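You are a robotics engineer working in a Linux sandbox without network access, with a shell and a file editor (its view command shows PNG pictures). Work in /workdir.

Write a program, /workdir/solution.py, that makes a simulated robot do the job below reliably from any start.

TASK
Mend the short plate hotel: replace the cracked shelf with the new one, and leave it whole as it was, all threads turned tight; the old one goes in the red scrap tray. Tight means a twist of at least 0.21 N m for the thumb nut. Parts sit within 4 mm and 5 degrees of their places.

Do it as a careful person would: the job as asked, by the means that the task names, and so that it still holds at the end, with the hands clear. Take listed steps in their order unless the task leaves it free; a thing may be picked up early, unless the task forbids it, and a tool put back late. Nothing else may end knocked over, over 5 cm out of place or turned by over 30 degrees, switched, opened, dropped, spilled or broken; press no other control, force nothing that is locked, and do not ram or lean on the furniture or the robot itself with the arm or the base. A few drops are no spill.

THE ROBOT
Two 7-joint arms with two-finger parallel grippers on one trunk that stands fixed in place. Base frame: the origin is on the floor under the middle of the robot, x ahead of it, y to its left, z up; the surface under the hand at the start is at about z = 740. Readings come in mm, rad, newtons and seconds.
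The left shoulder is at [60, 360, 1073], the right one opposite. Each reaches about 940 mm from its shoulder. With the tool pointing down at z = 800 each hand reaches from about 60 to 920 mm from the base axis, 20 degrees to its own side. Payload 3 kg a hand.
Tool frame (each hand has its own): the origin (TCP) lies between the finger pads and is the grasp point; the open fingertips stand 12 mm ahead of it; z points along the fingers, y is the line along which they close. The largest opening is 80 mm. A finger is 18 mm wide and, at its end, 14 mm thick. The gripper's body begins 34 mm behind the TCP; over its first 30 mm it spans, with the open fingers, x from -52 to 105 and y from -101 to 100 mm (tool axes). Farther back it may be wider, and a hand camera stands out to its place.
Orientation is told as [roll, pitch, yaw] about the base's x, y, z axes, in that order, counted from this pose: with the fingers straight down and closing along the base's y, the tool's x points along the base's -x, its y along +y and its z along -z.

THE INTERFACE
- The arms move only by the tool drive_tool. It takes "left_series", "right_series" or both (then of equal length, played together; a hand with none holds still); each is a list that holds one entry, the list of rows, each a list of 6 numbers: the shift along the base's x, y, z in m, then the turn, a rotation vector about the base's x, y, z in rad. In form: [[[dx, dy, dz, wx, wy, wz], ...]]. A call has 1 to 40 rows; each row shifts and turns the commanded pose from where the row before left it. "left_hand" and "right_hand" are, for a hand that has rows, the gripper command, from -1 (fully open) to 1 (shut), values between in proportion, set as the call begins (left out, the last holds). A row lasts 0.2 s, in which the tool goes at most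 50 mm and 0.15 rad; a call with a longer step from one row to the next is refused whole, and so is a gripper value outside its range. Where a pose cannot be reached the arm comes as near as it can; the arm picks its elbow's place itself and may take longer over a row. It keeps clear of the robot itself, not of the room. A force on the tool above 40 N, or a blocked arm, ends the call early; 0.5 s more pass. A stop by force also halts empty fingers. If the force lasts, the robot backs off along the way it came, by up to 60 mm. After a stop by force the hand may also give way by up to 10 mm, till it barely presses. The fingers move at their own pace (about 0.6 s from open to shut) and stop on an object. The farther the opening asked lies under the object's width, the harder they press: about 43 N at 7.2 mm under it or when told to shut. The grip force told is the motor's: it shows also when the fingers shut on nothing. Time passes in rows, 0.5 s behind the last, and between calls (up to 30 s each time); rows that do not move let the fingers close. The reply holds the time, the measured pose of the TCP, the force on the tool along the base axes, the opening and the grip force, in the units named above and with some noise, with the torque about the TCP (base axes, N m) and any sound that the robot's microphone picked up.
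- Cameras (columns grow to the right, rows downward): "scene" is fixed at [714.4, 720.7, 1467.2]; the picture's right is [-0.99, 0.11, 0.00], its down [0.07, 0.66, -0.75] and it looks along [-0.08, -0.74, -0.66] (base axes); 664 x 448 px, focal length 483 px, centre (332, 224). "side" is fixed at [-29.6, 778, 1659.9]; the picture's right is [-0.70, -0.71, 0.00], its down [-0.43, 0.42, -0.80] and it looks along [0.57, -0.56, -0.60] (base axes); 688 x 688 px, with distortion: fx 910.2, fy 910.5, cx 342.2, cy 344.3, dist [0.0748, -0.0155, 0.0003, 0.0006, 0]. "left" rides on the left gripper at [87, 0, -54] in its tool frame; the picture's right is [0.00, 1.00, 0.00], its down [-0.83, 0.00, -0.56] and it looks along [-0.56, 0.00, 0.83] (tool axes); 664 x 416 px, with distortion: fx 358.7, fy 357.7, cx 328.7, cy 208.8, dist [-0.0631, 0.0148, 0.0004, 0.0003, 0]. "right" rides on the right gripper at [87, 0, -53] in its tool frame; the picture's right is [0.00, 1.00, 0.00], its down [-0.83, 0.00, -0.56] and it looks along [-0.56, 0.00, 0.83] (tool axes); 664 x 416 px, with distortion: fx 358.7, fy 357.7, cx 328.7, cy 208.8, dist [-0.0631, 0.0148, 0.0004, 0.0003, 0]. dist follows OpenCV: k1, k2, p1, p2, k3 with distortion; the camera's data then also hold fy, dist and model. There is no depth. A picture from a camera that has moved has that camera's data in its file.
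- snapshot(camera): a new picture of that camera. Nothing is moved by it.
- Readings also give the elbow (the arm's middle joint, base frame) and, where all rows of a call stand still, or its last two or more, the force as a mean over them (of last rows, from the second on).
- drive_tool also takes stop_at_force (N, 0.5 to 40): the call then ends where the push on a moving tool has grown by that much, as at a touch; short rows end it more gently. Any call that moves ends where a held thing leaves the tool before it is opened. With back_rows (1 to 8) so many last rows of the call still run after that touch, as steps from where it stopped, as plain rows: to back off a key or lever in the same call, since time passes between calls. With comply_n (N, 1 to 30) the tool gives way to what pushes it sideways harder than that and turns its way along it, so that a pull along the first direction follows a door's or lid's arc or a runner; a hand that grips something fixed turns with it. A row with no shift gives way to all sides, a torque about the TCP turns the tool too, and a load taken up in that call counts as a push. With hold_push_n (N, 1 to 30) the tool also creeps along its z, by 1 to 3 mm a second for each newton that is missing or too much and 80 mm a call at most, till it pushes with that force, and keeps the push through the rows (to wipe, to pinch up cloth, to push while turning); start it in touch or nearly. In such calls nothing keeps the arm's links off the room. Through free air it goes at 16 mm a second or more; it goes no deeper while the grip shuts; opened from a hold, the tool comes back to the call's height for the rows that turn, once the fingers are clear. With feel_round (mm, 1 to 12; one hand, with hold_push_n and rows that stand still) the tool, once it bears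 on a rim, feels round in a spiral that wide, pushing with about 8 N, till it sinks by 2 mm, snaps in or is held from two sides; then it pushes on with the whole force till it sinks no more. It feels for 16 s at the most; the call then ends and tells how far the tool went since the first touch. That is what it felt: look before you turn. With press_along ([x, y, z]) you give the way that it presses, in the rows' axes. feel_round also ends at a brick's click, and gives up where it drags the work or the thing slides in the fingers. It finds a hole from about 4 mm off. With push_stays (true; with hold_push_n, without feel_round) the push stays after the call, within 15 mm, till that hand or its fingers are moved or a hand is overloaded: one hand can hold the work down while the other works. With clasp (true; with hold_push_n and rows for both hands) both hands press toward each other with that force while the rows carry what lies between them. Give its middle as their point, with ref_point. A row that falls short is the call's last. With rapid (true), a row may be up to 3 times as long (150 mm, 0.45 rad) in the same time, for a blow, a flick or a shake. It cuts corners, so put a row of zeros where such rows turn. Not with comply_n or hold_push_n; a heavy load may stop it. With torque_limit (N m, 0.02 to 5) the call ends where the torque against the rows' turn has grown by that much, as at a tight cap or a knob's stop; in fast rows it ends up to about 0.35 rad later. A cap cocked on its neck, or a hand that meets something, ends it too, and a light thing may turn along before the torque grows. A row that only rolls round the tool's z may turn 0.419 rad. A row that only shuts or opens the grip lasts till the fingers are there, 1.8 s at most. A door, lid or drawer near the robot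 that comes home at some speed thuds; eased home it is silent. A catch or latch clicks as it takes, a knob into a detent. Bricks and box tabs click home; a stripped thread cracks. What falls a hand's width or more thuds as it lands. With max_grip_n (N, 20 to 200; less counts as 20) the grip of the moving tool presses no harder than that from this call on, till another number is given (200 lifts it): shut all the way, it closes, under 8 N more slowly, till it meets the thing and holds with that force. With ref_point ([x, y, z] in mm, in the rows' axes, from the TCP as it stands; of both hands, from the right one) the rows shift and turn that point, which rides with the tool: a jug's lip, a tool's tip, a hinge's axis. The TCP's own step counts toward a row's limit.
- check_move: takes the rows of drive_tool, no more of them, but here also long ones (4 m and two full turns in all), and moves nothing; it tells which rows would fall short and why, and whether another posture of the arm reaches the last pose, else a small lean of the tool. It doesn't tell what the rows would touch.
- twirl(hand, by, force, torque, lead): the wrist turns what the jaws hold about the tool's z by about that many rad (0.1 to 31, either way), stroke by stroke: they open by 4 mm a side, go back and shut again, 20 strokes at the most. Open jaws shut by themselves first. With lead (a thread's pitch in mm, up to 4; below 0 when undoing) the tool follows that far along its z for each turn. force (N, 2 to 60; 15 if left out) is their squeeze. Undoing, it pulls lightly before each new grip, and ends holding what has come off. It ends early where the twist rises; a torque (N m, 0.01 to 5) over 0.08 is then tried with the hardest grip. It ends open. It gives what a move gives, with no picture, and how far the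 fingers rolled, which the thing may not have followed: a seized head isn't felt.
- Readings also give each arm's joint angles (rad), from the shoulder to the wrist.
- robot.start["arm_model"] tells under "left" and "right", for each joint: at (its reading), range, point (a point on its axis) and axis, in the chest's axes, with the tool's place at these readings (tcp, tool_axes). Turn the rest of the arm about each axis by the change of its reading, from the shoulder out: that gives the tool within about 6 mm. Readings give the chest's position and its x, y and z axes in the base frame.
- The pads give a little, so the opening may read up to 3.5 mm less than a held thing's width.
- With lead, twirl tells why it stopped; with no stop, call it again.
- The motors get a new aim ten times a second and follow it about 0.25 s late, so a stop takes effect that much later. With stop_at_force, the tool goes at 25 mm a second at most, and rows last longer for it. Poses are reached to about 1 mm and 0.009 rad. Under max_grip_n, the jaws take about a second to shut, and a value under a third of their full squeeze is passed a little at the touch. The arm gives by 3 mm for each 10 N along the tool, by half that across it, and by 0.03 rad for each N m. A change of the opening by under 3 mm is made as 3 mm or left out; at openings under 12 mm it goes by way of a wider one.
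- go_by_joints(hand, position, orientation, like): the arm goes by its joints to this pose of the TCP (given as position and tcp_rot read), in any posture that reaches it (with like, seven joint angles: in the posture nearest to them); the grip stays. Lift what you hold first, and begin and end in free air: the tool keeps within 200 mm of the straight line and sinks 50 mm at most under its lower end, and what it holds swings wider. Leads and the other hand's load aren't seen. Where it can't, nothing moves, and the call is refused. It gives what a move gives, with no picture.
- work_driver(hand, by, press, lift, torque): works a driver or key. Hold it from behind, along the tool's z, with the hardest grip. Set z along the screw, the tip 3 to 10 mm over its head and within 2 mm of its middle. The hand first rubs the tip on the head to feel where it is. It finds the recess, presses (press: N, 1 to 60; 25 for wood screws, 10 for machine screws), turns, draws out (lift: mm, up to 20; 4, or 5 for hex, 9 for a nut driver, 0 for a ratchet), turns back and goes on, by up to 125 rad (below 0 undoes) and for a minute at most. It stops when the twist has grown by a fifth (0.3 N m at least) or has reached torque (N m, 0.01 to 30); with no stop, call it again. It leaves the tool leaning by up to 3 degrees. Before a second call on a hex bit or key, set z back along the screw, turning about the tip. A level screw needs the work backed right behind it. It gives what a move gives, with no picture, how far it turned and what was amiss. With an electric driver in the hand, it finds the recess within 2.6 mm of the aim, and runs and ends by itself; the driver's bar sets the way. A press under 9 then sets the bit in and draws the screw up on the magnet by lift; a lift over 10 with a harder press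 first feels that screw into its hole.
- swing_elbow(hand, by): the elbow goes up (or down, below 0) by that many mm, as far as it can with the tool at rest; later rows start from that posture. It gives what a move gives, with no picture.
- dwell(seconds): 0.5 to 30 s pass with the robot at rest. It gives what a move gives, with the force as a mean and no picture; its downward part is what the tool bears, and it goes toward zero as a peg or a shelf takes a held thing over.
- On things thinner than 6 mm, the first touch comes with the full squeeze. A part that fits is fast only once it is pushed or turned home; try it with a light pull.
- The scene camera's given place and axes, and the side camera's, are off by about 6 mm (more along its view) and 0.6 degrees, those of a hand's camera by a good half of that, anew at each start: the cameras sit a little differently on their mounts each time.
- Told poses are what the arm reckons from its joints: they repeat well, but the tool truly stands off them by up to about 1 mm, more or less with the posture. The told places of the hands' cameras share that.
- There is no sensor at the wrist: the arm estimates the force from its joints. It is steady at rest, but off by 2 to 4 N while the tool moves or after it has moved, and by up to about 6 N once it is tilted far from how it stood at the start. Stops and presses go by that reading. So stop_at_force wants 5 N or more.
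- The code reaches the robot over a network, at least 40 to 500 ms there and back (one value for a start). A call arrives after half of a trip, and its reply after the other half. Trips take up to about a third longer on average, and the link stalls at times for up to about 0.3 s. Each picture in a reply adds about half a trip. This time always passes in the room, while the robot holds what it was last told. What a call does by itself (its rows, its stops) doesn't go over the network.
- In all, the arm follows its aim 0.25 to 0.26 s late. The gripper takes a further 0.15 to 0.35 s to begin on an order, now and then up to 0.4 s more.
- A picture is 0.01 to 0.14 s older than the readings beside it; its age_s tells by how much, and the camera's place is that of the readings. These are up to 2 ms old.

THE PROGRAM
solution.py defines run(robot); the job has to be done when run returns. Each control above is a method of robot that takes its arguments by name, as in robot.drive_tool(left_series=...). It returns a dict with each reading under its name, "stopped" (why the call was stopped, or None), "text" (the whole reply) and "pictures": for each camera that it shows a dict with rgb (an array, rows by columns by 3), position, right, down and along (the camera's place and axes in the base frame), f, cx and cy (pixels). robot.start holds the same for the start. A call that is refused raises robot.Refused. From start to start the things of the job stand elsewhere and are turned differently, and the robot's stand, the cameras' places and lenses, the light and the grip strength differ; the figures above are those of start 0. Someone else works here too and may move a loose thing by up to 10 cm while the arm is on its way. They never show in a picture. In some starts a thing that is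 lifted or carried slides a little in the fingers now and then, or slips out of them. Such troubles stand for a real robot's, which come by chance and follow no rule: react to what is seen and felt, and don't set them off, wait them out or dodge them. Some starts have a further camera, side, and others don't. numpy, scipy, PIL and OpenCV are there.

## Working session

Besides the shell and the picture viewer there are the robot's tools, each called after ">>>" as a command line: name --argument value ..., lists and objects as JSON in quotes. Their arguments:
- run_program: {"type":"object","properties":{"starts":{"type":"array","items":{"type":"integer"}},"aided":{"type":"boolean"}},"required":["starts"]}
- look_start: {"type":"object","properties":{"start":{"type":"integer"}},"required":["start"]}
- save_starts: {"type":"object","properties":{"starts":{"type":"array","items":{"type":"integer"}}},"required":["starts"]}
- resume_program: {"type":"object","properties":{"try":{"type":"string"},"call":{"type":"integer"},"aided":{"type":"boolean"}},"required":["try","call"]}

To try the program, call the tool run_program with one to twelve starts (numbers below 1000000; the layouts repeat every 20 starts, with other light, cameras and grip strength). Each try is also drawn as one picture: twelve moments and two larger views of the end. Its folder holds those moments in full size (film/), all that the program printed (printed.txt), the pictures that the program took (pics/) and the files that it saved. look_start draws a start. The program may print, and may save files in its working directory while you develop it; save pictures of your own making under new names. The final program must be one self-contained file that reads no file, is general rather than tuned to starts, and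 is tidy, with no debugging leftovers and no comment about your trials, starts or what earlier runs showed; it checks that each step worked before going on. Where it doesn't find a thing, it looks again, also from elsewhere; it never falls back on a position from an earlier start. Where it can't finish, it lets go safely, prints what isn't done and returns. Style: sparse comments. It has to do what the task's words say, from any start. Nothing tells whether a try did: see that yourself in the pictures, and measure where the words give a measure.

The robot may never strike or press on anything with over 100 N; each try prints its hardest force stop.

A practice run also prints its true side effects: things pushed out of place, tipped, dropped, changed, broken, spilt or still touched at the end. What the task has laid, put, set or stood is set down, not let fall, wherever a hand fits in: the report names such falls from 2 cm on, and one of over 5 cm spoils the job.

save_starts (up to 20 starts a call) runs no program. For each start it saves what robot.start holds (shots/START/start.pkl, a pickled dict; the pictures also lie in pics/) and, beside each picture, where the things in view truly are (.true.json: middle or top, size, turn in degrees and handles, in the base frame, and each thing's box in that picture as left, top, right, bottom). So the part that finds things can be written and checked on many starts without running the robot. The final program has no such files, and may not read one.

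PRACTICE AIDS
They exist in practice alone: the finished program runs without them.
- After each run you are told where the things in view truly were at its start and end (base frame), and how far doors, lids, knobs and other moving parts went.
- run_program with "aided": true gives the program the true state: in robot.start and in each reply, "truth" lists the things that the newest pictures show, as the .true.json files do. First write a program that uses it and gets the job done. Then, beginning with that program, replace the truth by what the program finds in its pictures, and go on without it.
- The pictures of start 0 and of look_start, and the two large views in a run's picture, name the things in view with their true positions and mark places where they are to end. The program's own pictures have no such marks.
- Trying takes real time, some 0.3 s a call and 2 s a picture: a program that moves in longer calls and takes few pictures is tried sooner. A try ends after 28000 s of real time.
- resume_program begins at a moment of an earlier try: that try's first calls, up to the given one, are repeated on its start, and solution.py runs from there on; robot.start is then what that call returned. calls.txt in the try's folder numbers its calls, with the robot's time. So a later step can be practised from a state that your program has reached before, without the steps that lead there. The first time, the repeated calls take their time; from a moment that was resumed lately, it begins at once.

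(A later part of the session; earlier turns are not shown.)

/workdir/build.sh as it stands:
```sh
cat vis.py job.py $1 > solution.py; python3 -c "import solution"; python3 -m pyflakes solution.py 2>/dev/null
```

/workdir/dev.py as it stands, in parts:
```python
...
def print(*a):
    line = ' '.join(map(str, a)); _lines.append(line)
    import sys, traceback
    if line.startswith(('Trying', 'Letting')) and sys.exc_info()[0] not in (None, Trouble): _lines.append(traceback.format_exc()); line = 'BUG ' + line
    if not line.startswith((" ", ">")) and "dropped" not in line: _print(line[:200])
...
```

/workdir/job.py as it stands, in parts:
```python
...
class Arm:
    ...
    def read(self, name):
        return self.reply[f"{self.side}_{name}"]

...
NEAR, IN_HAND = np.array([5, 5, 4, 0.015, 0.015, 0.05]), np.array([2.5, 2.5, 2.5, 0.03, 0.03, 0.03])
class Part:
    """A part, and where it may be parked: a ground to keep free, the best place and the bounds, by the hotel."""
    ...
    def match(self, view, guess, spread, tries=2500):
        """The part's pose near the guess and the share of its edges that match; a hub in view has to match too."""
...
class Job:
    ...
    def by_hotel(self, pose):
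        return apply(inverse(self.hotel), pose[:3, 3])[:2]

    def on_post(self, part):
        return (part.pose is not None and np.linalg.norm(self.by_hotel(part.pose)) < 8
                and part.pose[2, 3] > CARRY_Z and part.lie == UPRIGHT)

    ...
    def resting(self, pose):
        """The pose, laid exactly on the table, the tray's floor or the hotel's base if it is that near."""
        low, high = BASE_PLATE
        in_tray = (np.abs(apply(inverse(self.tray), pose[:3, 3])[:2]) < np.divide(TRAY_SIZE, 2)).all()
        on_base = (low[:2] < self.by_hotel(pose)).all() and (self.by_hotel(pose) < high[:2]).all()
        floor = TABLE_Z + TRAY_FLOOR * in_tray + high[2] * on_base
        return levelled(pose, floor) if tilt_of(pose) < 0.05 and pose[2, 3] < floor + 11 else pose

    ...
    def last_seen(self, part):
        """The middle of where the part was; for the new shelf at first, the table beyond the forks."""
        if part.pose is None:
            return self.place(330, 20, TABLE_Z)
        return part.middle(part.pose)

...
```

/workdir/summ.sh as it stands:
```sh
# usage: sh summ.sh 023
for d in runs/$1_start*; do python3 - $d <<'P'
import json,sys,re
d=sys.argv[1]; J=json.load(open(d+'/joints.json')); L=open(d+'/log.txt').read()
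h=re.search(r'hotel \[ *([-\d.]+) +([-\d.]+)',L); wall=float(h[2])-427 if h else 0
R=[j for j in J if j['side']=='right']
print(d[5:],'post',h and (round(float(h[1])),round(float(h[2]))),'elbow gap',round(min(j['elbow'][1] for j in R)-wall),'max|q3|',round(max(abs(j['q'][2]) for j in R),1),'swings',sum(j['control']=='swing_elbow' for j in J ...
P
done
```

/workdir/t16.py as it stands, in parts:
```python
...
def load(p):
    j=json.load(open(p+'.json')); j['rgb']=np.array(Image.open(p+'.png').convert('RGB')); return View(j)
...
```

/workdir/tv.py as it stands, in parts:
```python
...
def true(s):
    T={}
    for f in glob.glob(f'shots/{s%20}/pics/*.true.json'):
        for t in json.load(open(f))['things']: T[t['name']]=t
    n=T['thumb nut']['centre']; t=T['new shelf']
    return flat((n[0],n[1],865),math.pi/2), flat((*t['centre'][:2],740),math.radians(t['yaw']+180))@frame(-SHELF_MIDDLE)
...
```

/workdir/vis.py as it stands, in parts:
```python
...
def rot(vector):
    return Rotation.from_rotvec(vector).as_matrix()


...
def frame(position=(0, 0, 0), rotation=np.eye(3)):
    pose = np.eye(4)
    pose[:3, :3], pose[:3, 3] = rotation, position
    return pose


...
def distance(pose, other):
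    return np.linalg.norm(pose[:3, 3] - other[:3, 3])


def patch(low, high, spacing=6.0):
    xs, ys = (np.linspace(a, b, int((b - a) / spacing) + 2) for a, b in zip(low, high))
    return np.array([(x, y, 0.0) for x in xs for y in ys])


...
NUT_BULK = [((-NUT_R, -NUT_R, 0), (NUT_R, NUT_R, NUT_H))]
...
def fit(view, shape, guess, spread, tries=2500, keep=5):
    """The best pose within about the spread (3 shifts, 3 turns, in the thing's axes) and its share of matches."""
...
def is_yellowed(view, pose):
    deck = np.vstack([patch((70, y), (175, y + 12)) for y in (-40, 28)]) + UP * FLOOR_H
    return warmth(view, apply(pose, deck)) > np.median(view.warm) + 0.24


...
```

```bash
cd /workdir && ls runs/037_start44 runs/036_start48; cat runs/037_start44/printed.txt | cut -c1-700; cat runs/037_start48/printed.txt | cut -c1-700; sh summ.sh 036; sh summ.sh 035 2>/dev/null
```

```text
runs/036_start48:
calls.txt
film
film.png
joints.json
log.txt
pics
printed.txt
solution.py

runs/037_start44:
calls.txt
film
film.png
joints.json
log.txt
pics
printed.txt
solution.py
hand/nut/M start [-90.0] 0.13 12/-79/0.08 23/-67/0.15 34/-56/0.16 46/-44/0.07 57/-33/0.09 69/-21/0.07
open 0.09 [-21.0]
hand/nut/M 63/-27/0.04 57/-33/0.05 52/-39/0.16 46/-44/0.20 40/-50/-0.01 35/-56/0.06 29/-61/-0.06 23/-67/0.09 17/-73/0.04 12/-79/0.14 6/-85/0.22 0/-90/0.11 -6/-96/0.08 -11/-101/0.02 -17/-107/0.09 -23/-
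open 0.02 [-125.0]
undone [162.0]
twirl the twist at the wrist rose to the torque asked for 3.403 [-49.0]
held 0.42 [-73.0]
held 0.45 [-95.0]
held 0.12 [-104.0]
held 0.45 [-119.0]
held 0.08 [-128.0]
hand/nut/M start [-90.0] 0.02 11/-79/0.26 22/-67/-0.01 34/-56/0.11 46/-44/0.11 57/-33/-0.05 68/-21/0.01
open -0.06 [-21.0]
hand/nut/M 63/-27/0.16 57/-33/-0.06 51/-39/0.09 46/-44/0.10 40/-50/0.20 34/-56/0.18 28/-61/0.04 23/-67/0.05 17/-73/0.00 11/-79/0.08 6/-84/0.10 -0/-90/0.05 -6/-96/0.11 -12/-102/-0.01 -17/-107/0.06 -23/
open 0.1 [-124.0]
undone [162.0]
twirl the twist at the wrist rose to the torque asked for 3.578 [-58.0]
held 0.39 [-83.0]
held 0.08 [-103.0]
held 0.31 [-105.0]
held 0.33 [-127.0]
held 0.17 [-127.0]
036_start48 post (575, -205) elbow gap 150 max|q3| 1.3 swings 0 joints 3 leant 0 twist ['0.30']
036_start49 post (574, -104) elbow gap 128 max|q3| 1.0 swings 0 joints 2 leant 0 twist ['0.37']
036_start50 post (675, -104) elbow gap 128 max|q3| 0.9 swings 0 joints 3 leant 0 twist ['0.23', '0.35']
036_start51 post (576, -104) elbow gap 123 max|q3| 0.9 swings 0 joints 3 leant 0 twist ['0.21', '0.39']
036_start52 post (625, -154) elbow gap 163 max|q3| 0.9 swings 0 joints 2 leant 0 twist ['0.32']
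036_start53 post (676, -105) elbow gap 140 max|q3| 0.8 swings 0 joints 2 leant 0 twist ['0.55']
036_start54 post (675, -105) elbow gap 127 max|q3| 0.8 swings 0 joints 4 leant 0 twist ['0.35']
036_start55 post (676, -104) elbow gap 142 max|q3| 0.8 swings 0 joints 2 leant 0 twist ['0.33']
035_start40 post (675, -105) elbow gap 133 max|q3| 0.9 swings 0 joints 1 leant 0 twist ['0.35']
035_start41 post (775, -104) elbow gap 126 max|q3| 0.7 swings 0 joints 0 leant 0 twist ['0.36']
035_start42 post (624, -104) elbow gap 136 max|q3| 0.9 swings 0 joints 2 leant 0 twist ['0.44']
035_start43 post (576, -205) elbow gap 159 max|q3| 1.1 swings 0 joints 2 leant 0 twist ['0.34']
035_start44 post (574, -105) elbow gap 121 max|q3| 0.9 swings 0 joints 3 leant 0 twist ['0.19', '0.23', '0.37']
035_start46 post (574, -105) elbow gap 127 max|q3| 0.9 swings 0 joints 3 leant 0 twist ['0.36']
035_start47 post (575, -154) elbow gap 127 max|q3| 1.4 swings 0 joints 4 leant 0 twist ['0.23', '0.49']
```

```bash
cd /workdir && sed -n 296,320p runs/036_start48/log.txt | cut -c1-230; tail -42 runs/037_start44/log.txt | cut -c1-200
```

```text
  = measure_load slid [-0.3  0.2 -1.4  1.8  0.  -0.1]
    r 530 drive [ 574.7 -205.   923. ] y-0.00 F[0.4, 2.4, 1.8] M0.05 w48.3 q0.8,-0.5,0.19 e-292 _hand=-0.2 
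    r 532 drive [ 574.8 -205.   923. ] y-0.00 F[0.4, 2.4, 1.8] M0.03 w48.3 q0.8,-0.5,0.19 e-292 _hand=-0.2 
> tighten
    r 532 drive [ 574.7 -205.3  922.1] y-0.00 F[0.6, 3.0, 1.4] M0.05 w48.3 q0.8,-0.5,0.19 e-291  
    r 602 twirl [ 575.  -205.1  919.2] y-2.10 F[2.0, 1.4, 0.0] M-0.02 w48.6 q1.3,-1.0,2.07 e-234 by=31.0 lead=1.25 force=20 orque=0.3 ['fingers rolled: 17.802']
    r 603 drive [ 575.1 -204.8  917.6] y-2.10 F[1.8, 1.5, -0.2] M-0.12 w48.6 q1.3,-1.0,2.05 e-228  
    r 669 twirl [ 575.  -205.3  916.2] y-2.11 F[2.2, 0.3, -0.3] M-0.08 w48.6 q1.3,-1.0,2.07 e-237 by=21.9 lead=1.25 force=20 orque=0.3 ['fingers rolled: 15.708']
    r 670 drive [ 575.1 -204.8  915.6] y-2.11 F[1.8, 0.7, -0.1] M-0.01 w48.6 q1.3,-1.0,2.05 e-232  
    r 708 twirl [ 575.1 -205.   914.9] y-1.33 F[1.4, 1.0, -0.4] M-0.03 w48.6 q1.0,-0.8,1.39 e-265 by=6.19 lead=1.25 force=20 orque=0.3 ['fingers rolled: 2.566', 'stopped: the twist at the wrist rose to the torque asked for']
    r 711 drive [ 575.2 -205.   915.2] y0.60 F[-0.3, 2.5, -1.2] M0.02 w48.6 q0.8,-0.5,-0.41 e-290  
    r 713 drive [ 575.2 -205.   915.2] y0.60 F[0.0, 2.7, -1.2] M0.01 w30.8 q0.8,-0.5,-0.41 e-290 _hand=1.0 
    r 714 drive [ 575.2 -205.   915.2] y0.60 F[0.0, 2.6, -1.2] M0.03 w30.8 q0.8,-0.5,-0.41 e-290 _hand=1.0 
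    r 716 drive [ 575.2 -205.   915.2] y0.16 F[0.9, 3.0, -0.3] M0.43 w31.1 q0.8,-0.5,0.01 e-283  
    r 717 drive [ 575.2 -205.   915.2] y0.16 F[0.4, 2.9, -0.4] M0.36 w31.1 q0.8,-0.5,0.01 e-283  
    r 718 drive [ 575.2 -205.   915.2] y0.15 F[0.5, 2.5, -0.7] M0.05 w47.9 q0.8,-0.6,0.02 e-283 _hand=-0.2 
    r 719 drive [ 575.2 -205.   915.2] y0.15 F[0.5, 2.5, -0.7] M0.06 w47.9 q0.8,-0.6,0.02 e-283 _hand=-0.2 
  = held_twist 0.30
    r 720 drive [ 575.2 -204.9  959.3] y0.15 F[1.2, 2.2, -0.8] M-0.02 w58.1 q0.9,-0.6,0.07 e-304 _hand=-0.45 
    r 722 drive [ 574.5 -204.8  960.3] y-0.01 F[0.6, 1.5, -0.6] M-0.04 w58.1 q0.9,-0.6,0.23 e-305  
  = match thumb nut [ 575.5 -205.1  899.2] h89.7 t0.5 share 0.72 moved [-0.3 -0.9 -0.8]
The thumb nut withstands 0.30 N m.
> check_scrap
    r 723 drive [ 574.5 -204.8  974.7] y-0.01 F[0.3, 1.2, -0.9] M0.07 w58.1 q0.9,-0.6,0.24 e-312  
    r 725 drive [ 560.4 -259.3 1070.2] y-0.00 F[1.0, 3.4, 0.4] M0.05 w58.1 q0.8,-0.6,0.27 e-373  
twirl the twist at the wrist rose to the torque asked for 3.403 [-49.0]
    r 175 drive [ 574.9 -104.9  914.1] y1.52 F[-0.5, -0.3, -0.4] M-0.04 w30.5 q-0.0,0.5,-0.91 e-324 _hand=1.0 
    r 176 drive [ 574.9 -104.9  914.1] y1.52 F[0.0, -0.1, -0.4] M-0.07 w30.5 q-0.0,0.5,-0.91 e-324 _hand=1.0 
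    r 178 drive [ 574.9 -104.9  914. ] y1.08 F[0.7, -0.2, 0.3] M0.50 w30.5 q0.1,0.4,-0.49 e-318  
    r 179 drive [ 574.9 -104.9  914. ] y1.08 F[0.9, 0.3, 0.2] M0.49 w30.5 q0.1,0.4,-0.49 e-318  
    r 180 drive [ 574.9 -104.8  914. ] y1.06 F[0.7, 0.4, 1.1] M0.10 w47.5 q0.1,0.4,-0.47 e-317 _hand=-0.2 
    r 182 drive [ 574.9 -104.9  914. ] y1.06 F[0.7, 0.4, 1.1] M0.07 w47.5 q0.1,0.4,-0.47 e-317 _hand=-0.2 
  = held_twist 0.42
held 0.42 [-73.0]
    r 184 drive [ 574.9 -104.9  914. ] y1.06 F[4.6, 1.6, 1.1] M0.04 w30.6 q0.1,0.4,-0.47 e-317 _hand=1.0 
    r 185 drive [ 575.  -104.9  914. ] y1.06 F[-0.1, 0.8, 3.8] M0.13 w30.5 q0.1,0.4,-0.48 e-317 _hand=1.0 
    r 186 drive [ 575. -105.  914.] y0.63 F[-0.3, -0.7, -1.1] M0.69 w30.6 q0.1,0.3,-0.07 e-312  
    r 188 drive [ 575. -105.  914.] y0.63 F[0.7, -0.1, -1.2] M0.58 w30.6 q0.1,0.3,-0.07 e-312  
    r 189 drive [ 575.  -105.2  914. ] y0.61 F[0.3, -0.9, -1.7] M0.07 w47.6 q0.1,0.3,-0.06 e-312 _hand=-0.2 
    r 190 drive [ 575.  -105.1  914. ] y0.61 F[0.2, -0.9, -1.6] M0.05 w47.6 q0.1,0.3,-0.06 e-312 _hand=-0.2 
  = held_twist 0.45
held 0.45 [-95.0]
    r 192 drive [ 575. -105.  914.] y0.62 F[-1.0, -1.7, -0.2] M0.10 w30.8 q0.1,0.3,-0.06 e-312 _hand=1.0 
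    r 193 drive [ 575. -105.  914.] y0.62 F[1.2, -0.4, -1.7] M0.09 w30.8 q0.1,0.3,-0.06 e-312 _hand=1.0 
    r 195 drive [ 575.1 -105.   914. ] y0.17 F[-1.1, -0.1, -1.3] M0.33 w31.2 q0.2,0.3,0.37 e-307  
    r 196 drive [ 575.1 -105.   914. ] y0.17 F[-0.6, -0.3, -1.5] M0.21 w31.2 q0.2,0.3,0.37 e-307  
    r 198 drive [ 575.1 -105.   914. ] y0.16 F[-1.1, 0.5, -1.6] M0.08 w48.2 q0.2,0.3,0.38 e-307 _hand=-0.2 
    r 199 drive [ 575.1 -105.   914. ] y0.16 F[-1.0, 0.5, -1.6] M0.08 w48.2 q0.2,0.3,0.38 e-307 _hand=-0.2 
  = held_twist 0.12
held 0.12 [-104.0]
    r 201 drive [ 575.1 -105.   914. ] y0.16 F[-2.0, -0.4, 0.0] M0.05 w31.1 q0.2,0.3,0.38 e-307 _hand=1.0 
    r 202 drive [ 575.1 -105.   914. ] y0.16 F[-2.5, -0.6, -0.2] M0.05 w31.1 q0.2,0.3,0.38 e-307 _hand=1.0 
    r 204 drive [ 574.5 -105.   914. ] y-0.26 F[1.8, -0.2, 0.2] M0.73 w30.6 q0.2,0.2,0.79 e-302  
    r 205 drive [ 574.5 -105.   914. ] y-0.27 F[2.5, 0.9, 0.2] M0.54 w30.6 q0.2,0.2,0.79 e-302  
    r 206 drive [ 574.6 -105.   914.1] y-0.28 F[1.0, -0.9, -0.1] M0.10 w47.6 q0.2,0.2,0.80 e-302 _hand=-0.2 
    r 207 drive [ 574.6 -105.   914.1] y-0.28 F[1.0, -0.9, -0.1] M0.09 w47.6 q0.2,0.2,0.80 e-302 _hand=-0.2 
  = held_twist 0.45
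held 0.45 [-119.0]
    r 210 drive [ 574.6 -105.   914.1] y-0.28 F[1.3, -0.8, -0.1] M0.22 w30.7 q0.2,0.2,0.79 e-302 _hand=1.0 
    r 211 drive [ 574.6 -105.   914.1] y-0.28 F[3.0, -0.2, 0.0] M0.16 w30.7 q0.2,0.2,0.79 e-302 _hand=1.0 
    r 212 drive [ 574.6 -104.8  914.1] y-0.73 F[-1.3, -1.1, -0.9] M0.29 w31.4 q0.3,0.1,1.23 e-297  
    r 214 drive [ 574.7 -104.9  914.1] y-0.73 F[-1.9, -1.2, -0.5] M0.24 w31.4 q0.3,0.1,1.23 e-297  
    r 215 drive [ 574.7 -104.9  914.1] y-0.73 F[-1.2, -1.9, -1.3] M0.09 w48.3 q0.3,0.1,1.23 e-297 _hand=-0.2 
    r 216 drive [ 574.6 -104.9  914.1] y-0.73 F[-1.3, -1.9, -1.3] M0.08 w48.3 q0.3,0.2,1.23 e-297 _hand=-0.2 
  = held_twist 0.08
held 0.08 [-128.0]
    r 218 drive [ 575.1 -105.   973.8] y-0.73 F[-0.7, 0.3, 0.5] M0.05 w48.3 q0.3,0.2,1.21 e-306  
```

```bash
cd /workdir && grep -n "" runs/037_start44/log.txt | sed -n 10,90p | cut -c1-150; grep "hand/nut" runs/037_start44/log.txt runs/037_start48/log.txt
```

```text
10:    r 5 drive [ 543.9 -103.7 1069.7] y-0.00 F[-1.9, 0.1, -1.8] M0.09 w80.0 q0.2,0.3,0.49 e-321 _hand=-1.0 
11:      T blue well insert [540.0, 420.0, 753.0] -90.0 0
12:      T green well insert [540.0, 492.0, 753.0] -90.0 0
13:      T yellow well insert [540.0, 565.0, 753.0] -90.0 0
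14:      T green well insert [615.0, 420.0, 753.0] -90.0 0
15:      T blue well insert [615.0, 492.0, 753.0] -90.0 0
16:      T yellow well insert [615.0, 565.0, 753.0] -90.0 0
17:      T deep lid [725.0, 495.0, 764.0] -88.0 0
18:    r 7 drive [ 574.6 -106.4  965.1] y-0.00 F[-1.0, -1.1, -0.5] M0.13 w80.0 q0.2,0.2,0.50 e-309  
19:    r 11 drive [ 574.2 -106.1  965. ] y1.47 F[-0.3, 0.2, 0.1] M0.14 w80.0 q0.1,0.4,-0.93 e-317  
20:    r 18 drive [ 574.4 -139.7  951.8] y-1.57 F[1.5, -3.4, 1.5] M0.22 w80.0 q0.0,0.3,1.04 e-339  
21:    r 20 drive [ 574.  -139.2  974.1] y-1.57 F[0.9, -3.9, 0.9] M0.12 w80.0 q0.0,0.3,1.09 e-339  
22:    r 25 drive [ 505.1 -304.1 1069. ] y-0.00 F[-0.3, 0.9, 0.9] M-0.17 w80.0 q-0.1,0.2,0.07 e-342 _hand=-1.0 
23:  = find_tray [ 596.5 -309.2  744. ] h89.9 t0.0
24:    r 28 drive [ 574.5 -104.1  974.1] y-0.00 F[0.6, -0.5, -1.3] M0.16 w58.0 q0.1,0.4,0.53 e-317 _hand=-0.45 
25:    r 29 drive [ 574.6 -104.9  959.2] y-0.01 F[0.1, -0.8, -0.4] M0.04 w58.0 q0.1,0.4,0.55 e-316 _hand=-0.45 
26:    r 32 drive [ 575.1 -104.1  914.2] y0.00 F[0.0, -0.9, -0.1] M0.12 w58.0 q0.1,0.4,0.56 e-313 force=10 
27:    r 33 drive [ 574.8 -105.1  914.2] y0.00 F[-0.8, -3.5, -0.2] M0.13 w31.4 q0.1,0.4,0.56 e-313 _hand=1.0 
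28:    r 35 drive [ 574.8 -105.1  914.2] y0.00 F[-0.7, -3.5, -0.2] M0.13 w31.4 q0.1,0.4,0.56 e-313 _hand=1.0 
29:    r 36 drive [ 574.8 -105.1  914.3] y0.20 F[-1.4, -3.2, -0.8] M0.08 w31.4 q0.1,0.4,0.37 e-316  
30:    r 38 drive [ 574.8 -105.1  914.3] y0.20 F[-1.5, -3.3, -0.8] M0.08 w31.4 q0.1,0.4,0.37 e-316  
31:    r 39 drive [ 574.8 -105.1  914.3] y0.40 F[0.8, -3.5, -1.3] M0.14 w31.4 q0.1,0.4,0.18 e-318  
32:    r 41 drive [ 574.8 -105.1  914.3] y0.40 F[0.8, -3.5, -1.2] M0.15 w31.4 q0.1,0.4,0.18 e-318  
33:    r 42 drive [ 574.8 -105.   914.3] y0.60 F[-0.5, -4.2, -0.8] M0.18 w31.4 q0.0,0.4,-0.00 e-320  
34:    r 44 drive [ 574.8 -105.   914.3] y0.60 F[-0.5, -4.3, -0.9] M0.16 w31.4 q0.0,0.4,-0.00 e-320  
35:    r 45 drive [ 574.8 -105.   914.4] y0.80 F[-1.1, -3.7, -1.4] M0.09 w31.4 q-0.0,0.5,-0.18 e-326  
36:    r 46 drive [ 574.8 -105.   914.4] y0.80 F[-1.2, -3.7, -1.4] M0.07 w31.4 q-0.0,0.5,-0.18 e-326  
37:    r 48 drive [ 574.8 -105.   914.4] y1.00 F[-0.4, -4.6, -1.6] M0.08 w31.4 q-0.1,0.5,-0.37 e-329  
38:    r 50 drive [ 574.8 -105.   914.4] y1.00 F[-0.3, -4.6, -1.5] M0.09 w31.4 q-0.1,0.5,-0.37 e-329  
39:    r 51 drive [ 574.8 -105.   914.4] y1.20 F[0.2, -4.6, -0.9] M0.08 w31.4 q-0.1,0.6,-0.56 e-332  
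40:    r 52 drive [ 574.8 -105.   914.4] y1.20 F[0.2, -4.6, -0.9] M0.07 w31.4 q-0.1,0.6,-0.56 e-332  
41:hand/nut/M start [-90.0] 0.13 12/-79/0.08 23/-67/0.15 34/-56/0.16 46/-44/0.07 57/-33/0.09 69/-21/0.07
42:    r 55 drive [ 574.7 -105.   914.4] y1.20 F[-0.5, -0.6, -1.0] M0.10 w48.3 q-0.1,0.6,-0.56 e-332 _hand=-0.2 
43:    r 56 drive [ 574.7 -105.   914.4] y1.20 F[-0.5, -0.6, -1.0] M0.09 w48.3 q-0.1,0.6,-0.56 e-332 _hand=-0.2 
44:open 0.09 [-21.0]
45:    r 58 drive [ 574.8 -105.   914.4] y1.20 F[-1.3, -1.2, -0.6] M0.11 w31.4 q-0.1,0.6,-0.57 e-332 _hand=1.0 
46:    r 59 drive [ 574.8 -105.   914.4] y1.20 F[0.0, 0.0, -1.0] M0.10 w31.4 q-0.1,0.6,-0.57 e-332 _hand=1.0 
47:    r 60 drive [ 574.8 -105.   914.4] y1.10 F[0.0, -2.8, -0.9] M0.04 w31.4 q-0.1,0.6,-0.47 e-331  
48:    r 62 drive [ 574.8 -105.   914.4] y1.10 F[0.2, -2.7, -1.0] M0.04 w31.4 q-0.1,0.6,-0.47 e-330  
49:    r 63 drive [ 574.8 -105.   914.4] y1.00 F[0.9, -4.0, -1.1] M0.05 w31.4 q-0.1,0.5,-0.38 e-329  
50:    r 64 drive [ 574.8 -105.   914.4] y1.00 F[0.8, -4.2, -1.1] M0.05 w31.4 q-0.1,0.5,-0.38 e-329  
51:    r 66 drive [ 574.8 -105.   914.4] y0.90 F[1.2, -3.1, -0.3] M0.14 w31.4 q-0.0,0.5,-0.28 e-327  
52:    r 67 drive [ 574.8 -105.   914.4] y0.90 F[1.3, -3.2, -0.3] M0.16 w31.4 q-0.0,0.5,-0.28 e-327  
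53:    r 69 drive [ 574.8 -105.   914.4] y0.80 F[1.2, -3.5, -0.7] M0.22 w31.4 q-0.0,0.5,-0.19 e-326  
54:    r 70 drive [ 574.8 -105.   914.4] y0.80 F[1.3, -3.6, -0.7] M0.20 w31.4 q-0.0,0.5,-0.19 e-326  
55:    r 71 drive [ 574.8 -105.   914.3] y0.70 F[0.8, -2.2, -0.7] M0.01 w31.4 q-0.0,0.5,-0.09 e-324  
56:    r 72 drive [ 574.8 -105.   914.3] y0.70 F[0.7, -2.3, -0.7] M-0.01 w31.4 q-0.0,0.5,-0.09 e-324  
57:    r 74 drive [ 574.8 -105.   914.3] y0.60 F[0.6, -2.9, -1.7] M0.07 w31.4 q0.0,0.5,-0.00 e-323  
58:    r 75 drive [ 574.8 -105.   914.3] y0.60 F[0.6, -2.9, -1.7] M0.06 w31.4 q0.0,0.5,-0.00 e-323  
59:    r 77 drive [ 574.8 -105.1  914.3] y0.50 F[1.4, -3.0, -1.6] M-0.04 w31.4 q0.0,0.5,0.09 e-321  
60:    r 78 drive [ 574.8 -105.1  914.3] y0.50 F[1.3, -3.0, -1.7] M-0.06 w31.4 q0.0,0.5,0.09 e-321  
61:    r 80 drive [ 574.8 -105.1  914.3] y0.40 F[2.6, -4.8, 0.4] M0.09 w31.4 q0.0,0.4,0.19 e-320  
62:    r 81 drive [ 574.8 -105.1  914.3] y0.40 F[2.9, -4.7, 0.0] M0.09 w31.4 q0.0,0.4,0.19 e-320  
63:    r 82 drive [ 574.8 -105.1  914.3] y0.30 F[1.4, -3.6, -0.2] M0.05 w31.4 q0.0,0.4,0.29 e-318  
64:    r 84 drive [ 574.8 -105.1  914.3] y0.30 F[1.7, -3.6, -0.2] M0.04 w31.4 q0.0,0.4,0.29 e-318  
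65:    r 85 drive [ 574.8 -105.1  914.3] y0.20 F[1.8, -3.7, -0.6] M0.16 w31.4 q0.1,0.4,0.38 e-317  
66:    r 86 drive [ 574.8 -105.1  914.3] y0.20 F[1.7, -3.7, -0.6] M0.14 w31.4 q0.1,0.4,0.38 e-317  
67:    r 88 drive [ 574.8 -105.1  914.2] y0.10 F[1.2, -3.0, -0.2] M0.22 w31.4 q0.1,0.4,0.48 e-316  
68:    r 89 drive [ 574.8 -105.1  914.2] y0.10 F[1.3, -3.0, -0.2] M0.22 w31.4 q0.1,0.4,0.48 e-316  
69:    r 90 drive [ 574.8 -105.1  914.2] y0.00 F[2.4, -3.2, -0.3] M0.11 w31.4 q0.1,0.4,0.57 e-314  
70:    r 92 drive [ 574.8 -105.1  914.2] y0.00 F[2.3, -3.2, -0.4] M0.11 w31.4 q0.1,0.4,0.57 e-314  
71:    r 93 drive [ 574.8 -105.1  914.2] y-0.10 F[1.5, -2.5, -0.4] M0.08 w31.4 q0.1,0.4,0.67 e-313  
72:    r 94 drive [ 574.8 -105.1  914.2] y-0.10 F[1.6, -2.6, -0.4] M0.08 w31.4 q0.1,0.4,0.67 e-313  
73:    r 96 drive [ 574.8 -105.1  914.2] y-0.20 F[2.1, -2.3, -0.6] M-0.02 w31.4 q0.1,0.3,0.76 e-312  
74:    r 97 drive [ 574.8 -105.1  914.2] y-0.19 F[2.1, -2.3, -0.7] M0.02 w31.4 q0.1,0.3,0.76 e-312  
75:    r 99 drive [ 574.8 -105.1  914.2] y-0.30 F[-0.7, -4.3, 0.3] M0.02 w31.4 q0.1,0.3,0.85 e-310  
76:    r 100 drive [ 574.8 -105.1  914.2] y-0.30 F[1.9, -2.2, -1.3] M0.09 w31.4 q0.1,0.3,0.85 e-310  
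77:    r 102 drive [ 574.8 -105.1  914.2] y-0.40 F[-0.5, -5.0, 1.0] M0.06 w31.4 q0.2,0.3,0.95 e-309  
78:    r 103 drive [ 574.8 -105.1  914.2] y-0.40 F[0.9, -4.2, -0.4] M0.04 w31.4 q0.2,0.3,0.95 e-309  
79:    r 104 drive [ 574.8 -105.1  914.1] y-0.50 F[0.6, -5.0, 0.2] M0.09 w31.4 q0.2,0.3,1.05 e-308  
80:    r 106 drive [ 574.8 -105.1  914.1] y-0.50 F[0.8, -4.6, -0.2] M0.08 w31.4 q0.2,0.3,1.05 e-308  
81:    r 107 drive [ 574.8 -105.1  914.1] y-0.60 F[1.4, -3.8, -0.4] M0.16 w31.4 q0.2,0.3,1.14 e-307  
82:    r 108 drive [ 574.8 -105.1  914.1] y-0.60 F[1.3, -3.8, -0.5] M0.15 w31.4 q0.2,0.3,1.14 e-307  
83:hand/nut/M 63/-27/0.04 57/-33/0.05 52/-39/0.16 46/-44/0.20 40/-50/-0.01 35/-56/0.06 29/-61/-0.06 23/-67/0.09 17/-73/0.04 12/-79/0.14 6/-85/0.22 0/-
84:    r 110 drive [ 574.6 -104.1  913.9] y-0.60 F[-0.3, -1.0, -0.4] M0.04 w48.3 q0.2,0.3,1.14 e-307 _hand=-0.2 
85:    r 111 drive [ 574.7 -104.2  913.9] y-0.60 F[-0.3, -1.1, -0.4] M0.02 w48.3 q0.2,0.3,1.14 e-307 _hand=-0.2 
86:open 0.02 [-125.0]
87:    r 114 drive [ 574.4 -104.6  914. ] y-0.60 F[-4.1, -2.6, 0.4] M0.07 w31.4 q0.2,0.3,1.14 e-307 _hand=1.0 
88:    r 115 drive [ 574.4 -104.6  914. ] y-0.60 F[-4.0, -2.5, 0.3] M0.04 w31.4 q0.2,0.3,1.14 e-307 _hand=1.0 
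89:    r 116 drive [ 574.4 -104.6  914. ] y-0.60 F[-0.4, -1.1, -0.3] M0.08 w48.3 q0.2,0.3,1.14 e-307 _hand=-0.2 
90:    r 118 drive [ 574.3 -104.6  914. ] y-0.60 F[-0.4, -1.1, -0.3] M0.09 w48.3 q0.2,0.3,1.14 e-307 _hand=-0.2 
runs/037_start44/log.txt:hand/nut/M start [-90.0] 0.13 12/-79/0.08 23/-67/0.15 34/-56/0.16 46/-44/0.07 57/-33/0.09 69/-21/0.07
runs/037_start44/log.txt:hand/nut/M 63/-27/0.04 57/-33/0.05 52/-39/0.16 46/-44/0.20 40/-50/-0.01 35/-56/0.06 29/-61/-0.06 23/-67/0.09 17/-73/0.04 12/-79/0.14 6/-85/0.22 0/-90/0.11 -6/-96/0.08 -11/-101/0.02 -17/-107/0.09 -23/-113/0.04 -29/-119/0.08 -34/-125/0.15
runs/037_start48/log.txt:hand/nut/M start [-90.0] 0.02 11/-79/0.26 22/-67/-0.01 34/-56/0.11 46/-44/0.11 57/-33/-0.05 68/-21/0.01
runs/037_start48/log.txt:hand/nut/M 63/-27/0.16 57/-33/-0.06 51/-39/0.09 46/-44/0.10 40/-50/0.20 34/-56/0.18 28/-61/0.04 23/-67/0.05 17/-73/0.00 11/-79/0.08 6/-84/0.10 -0/-90/0.05 -6/-96/0.11 -12/-102/-0.01 -17/-107/0.06 -23/-113/0.08 -29/-119/0.04 -35/-124/0.13
```

```bash
cd /workdir && ls shots | head -3; python3 - <<'E'
import json,glob
f=sorted(glob.glob('shots/0/**/*.true.json',recursive=True))
print(f)
d=json.load(open(f[0]))
for t in (d if isinstance(d,list) else d.get('things',d)): print(t)
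E
```

```text
0
1
10
['shots/0/pics/000_left.true.json', 'shots/0/pics/000_right.true.json', 'shots/0/pics/000_scene.true.json', 'shots/0/pics/000_side.true.json']
{'name': 'shelf', 'centre': [675.0, -21.0, 777.0], 'size': [204.0, 102.0, 35.0], 'yaw': -90.0, 'tilt': 0, 'foot_top_z': [760.0, 795.0], 'box': [71, 67, 203, 149]}
{'name': 'shelf', 'centre': [675.0, -21.0, 812.0], 'size': [204.0, 102.0, 35.0], 'yaw': -90.0, 'tilt': 0, 'foot_top_z': [794.0, 830.0], 'box': [1, 74, 195, 161]}
{'name': 'new shelf', 'centre': [735.0, 245.0, 757.0], 'size': [204.0, 102.0, 35.0], 'yaw': 100.0, 'tilt': 0, 'foot_top_z': [740.0, 775.0], 'box': [241, 105, 399, 188]}
{'name': 'shelf', 'centre': [675.0, -21.0, 882.0], 'size': [204.0, 102.0, 35.0], 'yaw': -90.0, 'tilt': 0, 'foot_top_z': [864.0, 900.0], 'box': [-10, 91, 176, 188]}
{'name': 'thumb nut', 'centre': [675.0, -105.0, 910.0], 'size': [32.0, 32.0, 19.0], 'yaw': -90.0, 'tilt': 0, 'foot_top_z': [900.0, 919.0]}
{'name': 'cracked shelf', 'centre': [675.0, -21.0, 847.0], 'size': [204.0, 102.0, 35.0], 'yaw': -90.0, 'tilt': 0, 'foot_top_z': [829.0, 865.0], 'box': [-10, 81, 186, 173]}
{'name': 'scrap', 'top': [695.0, -310.0, 744.0], 'size': [244.0, 144.0], 'yaw': -90.0}
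{'name': 'blue well insert', 'centre': [640.0, 420.0, 753.0], 'size': [38.0, 36.0, 26.0], 'yaw': -90.0, 'tilt': 0, 'foot_top_z': [740.0, 766.0], 'box': [446, 63, 477, 95]}
{'name': 'green well insert', 'centre': [715.0, 420.0, 753.0], 'size': [38.0, 36.0, 26.0], 'yaw': -90.0, 'tilt': 0, 'foot_top_z': [740.0, 766.0], 'box': [437, 122, 465, 148]}
```

```bash
cd /workdir && sh build.sh && awk 'length > 120 {print FILENAME": "FNR": "length}' vis.py job.py && python3 - <<'E'
import re,ast
s=open('solution.py').read()
names=set()
for n in ast.walk(ast.parse(s)):
    if isinstance(n,(ast.FunctionDef,ast.ClassDef)): names.add(n.name)
    if isinstance(n,ast.Name) and isinstance(n.ctx,ast.Store) and n.id.isupper(): names.add(n.id)
    if isinstance(n,ast.Attribute) and isinstance(n.ctx,ast.Store): names.add(n.attr)
for n in sorted(names):
    c=len(re.findall(r'\b'+n+r'\b',s))
    if c<2: print('unused?',n,c)
E
python3 -m pyflakes --version; grep -n "#" solution.py
```

```text
12:# Lengths are in mm. A shelf's frame lies under the middle of its hub, x toward the fork, z up.
33:# ---------------------------------------------------------------- geometry
136:# ---------------------------------------------------------------- pictures
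216:# ---------------------------------------------------------------- fitting known shapes to edges
242:# A shape gives rows of (point, direction across the edge toward its weaker side, feature) and its solid boxes.
365:# ---------------------------------------------------------------- finding things
528:# ---------------------------------------------------------------- arms
790:# ---------------------------------------------------------------- parts and grips
811:# Leaning back, the hand clears the post, which stands far out of the lower shelves.
856:# ---------------------------------------------------------------- the job
861:# In the hotel's frame: the side wall beyond the tray, and the line behind which the leaflet may stand.
935:    # ------------------------------------------------------------ places
999:    # ------------------------------------------------------------ looking
1167:    # ------------------------------------------------------------ planning
1237:    # ------------------------------------------------------------ handling
1356:    # ------------------------------------------------------------ steps
python3.13: No module named pyflakes
```

```bash
cd /workdir && echo 'cat vis.py job.py $1 > solution.py; python3 -c "import solution"' > build.sh && sh build.sh; awk 'length > 120 {print FILENAME": "FNR": "length": "$0}' vis.py job.py; cat > lint.py <<'E'
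import re,ast
s=open('solution.py').read()
tree=ast.parse(s)
names=set()
for n in ast.walk(tree):
    if isinstance(n,(ast.FunctionDef,ast.ClassDef)): names.add(n.name)
    if isinstance(n,ast.Name) and isinstance(n.ctx,ast.Store) and n.id.isupper(): names.add(n.id)
    if isinstance(n,ast.Attribute) and isinstance(n.ctx,ast.Store): names.add(n.attr)
    if isinstance(n,(ast.Import,ast.ImportFrom)): names.update((a.asname or a.name) for a in n.names)
for n in sorted(names):
    c=len(re.findall(r'\b'+n+r'\b',s))
    if c<2: print('unused?',n,c)
for f in ast.walk(tree):
    if isinstance(f,ast.FunctionDef):
        loads={n.id for n in ast.walk(f) if isinstance(n,ast.Name) and isinstance(n.ctx,ast.Load)}
        stores={n.id for n in ast.walk(f) if isinstance(n,ast.Name) and isinstance(n.ctx,ast.Store)}|{a.arg for a in f.args.args}
        for n in stores-loads-{'_','self'}: print('unused local',f.name,n)
attrs_load={n.attr for n in ast.walk(tree) if isinstance(n,ast.Attribute) and isinstance(n.ctx,ast.Load)}
for n in ast.walk(tree):
    if isinstance(n,ast.Attribute) and isinstance(n.ctx,ast.Store) and n.attr not in attrs_load: print('attr never read',n.attr)
E
python3 lint.py
```

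```text
vis.py: 324: 122:             step = np.linalg.solve(slope.T * robust @ slope + np.diag(prior), slope.T @ (robust * offset) - prior * drift)
vis.py: 440: 121:         found = fit(view, hotel_shape, guesses[int(np.argmax(scores))], np.array([5, 5, 6, 0.015, 0.015, 0.06]), 1000, 3)
job.py: 279: 131:             for position, yaws, width, extra in holds for yaw, lean, play, back in itertools.product(yaws, leans, (22, 10), backs)]
job.py: 350: 123:         self.nut = Part("thumb nut", nut_shape, NUT_BULK, patch((-45, -20), (45, 20)), (-295, 112), (-300, 110), (60, 280))
job.py: 575: 126:             taken = rival and not self.on_post(rival) and distance(middle, self.last_seen(rival)) < distance(middle, near) / 2
job.py: 615: 124:             ranked = [(distance(pose, near) * weight, pose) for poses, weight in ((likes, 0.6), (grid, 1)) for pose in poses
job.py: 633: 123:             slides = [frame((0, 0, down), rot([0, turn, 0])) for down in (0, 6, 12) for turn in np.arange(-0.5, 0.55, 0.1)]
job.py: 634: 121:             slid = max((part.match(view, tool @ slide @ part.held, IN_HAND, 800) for slide in slides), key=itemgetter(1))
unused local shelf_shape eye
unused local hub_shape eye
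```

```bash
cd /workdir && cp job.py old/job_v4.py && cp vis.py old/vis_v4.py && python3 - <<'E'
def sub(fn, pairs):
    s=open(fn).read()
    for a,b in pairs:
        assert s.count(a)==1,(fn,a,s.count(a))
        s=s.replace(a,b)
    open(fn,'w').write(s)
sub('vis.py',[
("""            step = np.linalg.solve(slope.T * robust @ slope + np.diag(prior), slope.T @ (robust * offset) - prior * drift)
""","""            pull = slope.T @ (robust * offset) - prior * drift
            step = np.linalg.solve(slope.T * robust @ slope + np.diag(prior), pull)
"""),
("""        found = fit(view, hotel_shape, guesses[int(np.argmax(scores))], np.array([5, 5, 6, 0.015, 0.015, 0.06]), 1000, 3)
""","""        likeliest = guesses[int(np.argmax(scores))]
        found = fit(view, hotel_shape, likeliest, np.array([5, 5, 6, 0.015, 0.015, 0.06]), 1000, 3)
"""),
])
sub('job.py',[
("""            for position, yaws, width, extra in holds for yaw, lean, play, back in itertools.product(yaws, leans, (22, 10), backs)]
""","""            for position, yaws, width, extra in holds
            for yaw, lean, play, back in itertools.product(yaws, leans, (22, 10), backs)]
"""),
("""        self.nut = Part("thumb nut", nut_shape, NUT_BULK, patch((-45, -20), (45, 20)), (-295, 112), (-300, 110), (60, 280))
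""","""        finger_room = patch((-45, -20), (45, 20))
        self.nut = Part("thumb nut", nut_shape, NUT_BULK, finger_room, (-295, 112), (-300, 110), (60, 280))
"""),
("""            taken = rival and not self.on_post(rival) and distance(middle, self.last_seen(rival)) < distance(middle, near) / 2
            if is_yellowed(view, pose) == (part is self.cracked) and not stacked and not taken:
                found.append((distance(middle, near), self.resting(pose)))
""","""            away = distance(middle, near)
            taken = rival and not self.on_post(rival) and distance(middle, self.last_seen(rival)) < away / 2
            if is_yellowed(view, pose) == (part is self.cracked) and not stacked and not taken:
                found.append((away, self.resting(pose)))
"""),
("""            ranked = [(distance(pose, near) * weight, pose) for poses, weight in ((likes, 0.6), (grid, 1)) for pose in poses
                      if np.abs(self.by_hotel(pose) - (30, 50)).max() < 470]
""","""            ranked = [(distance(pose, near) * weight, pose) for poses, weight in ((likes, 0.6), (grid, 1))
                      for pose in poses if np.abs(self.by_hotel(pose) - (30, 50)).max() < 470]
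"""),
("""            slides = [frame((0, 0, down), rot([0, turn, 0])) for down in (0, 6, 12) for turn in np.arange(-0.5, 0.55, 0.1)]
            slid = max((part.match(view, tool @ slide @ part.held, IN_HAND, 800) for slide in slides), key=itemgetter(1))
""","""            guesses = [tool @ frame((0, 0, down), rot([0, turn, 0])) @ part.held
                       for down in (0, 6, 12) for turn in np.arange(-0.5, 0.55, 0.1)]
            slid = max((part.match(view, guess, IN_HAND, 800) for guess in guesses), key=itemgetter(1))
"""),
])
E
awk 'length > 120 {print FILENAME": "FNR": "length": "$0}' vis.py job.py; sh build.sh dev.py; tail -3 solution.py | cut -c1-100
```

```text
        import json; json.dump(_J, open('joints.json', 'w'))
        open('log.txt', 'w').write('\n'.join(_lines) + '\n')
_trace(Job, 'measure_load', lambda s, r, arm: f"slid {difference(inverse(arm.load.grip.tool), arm.lo
```

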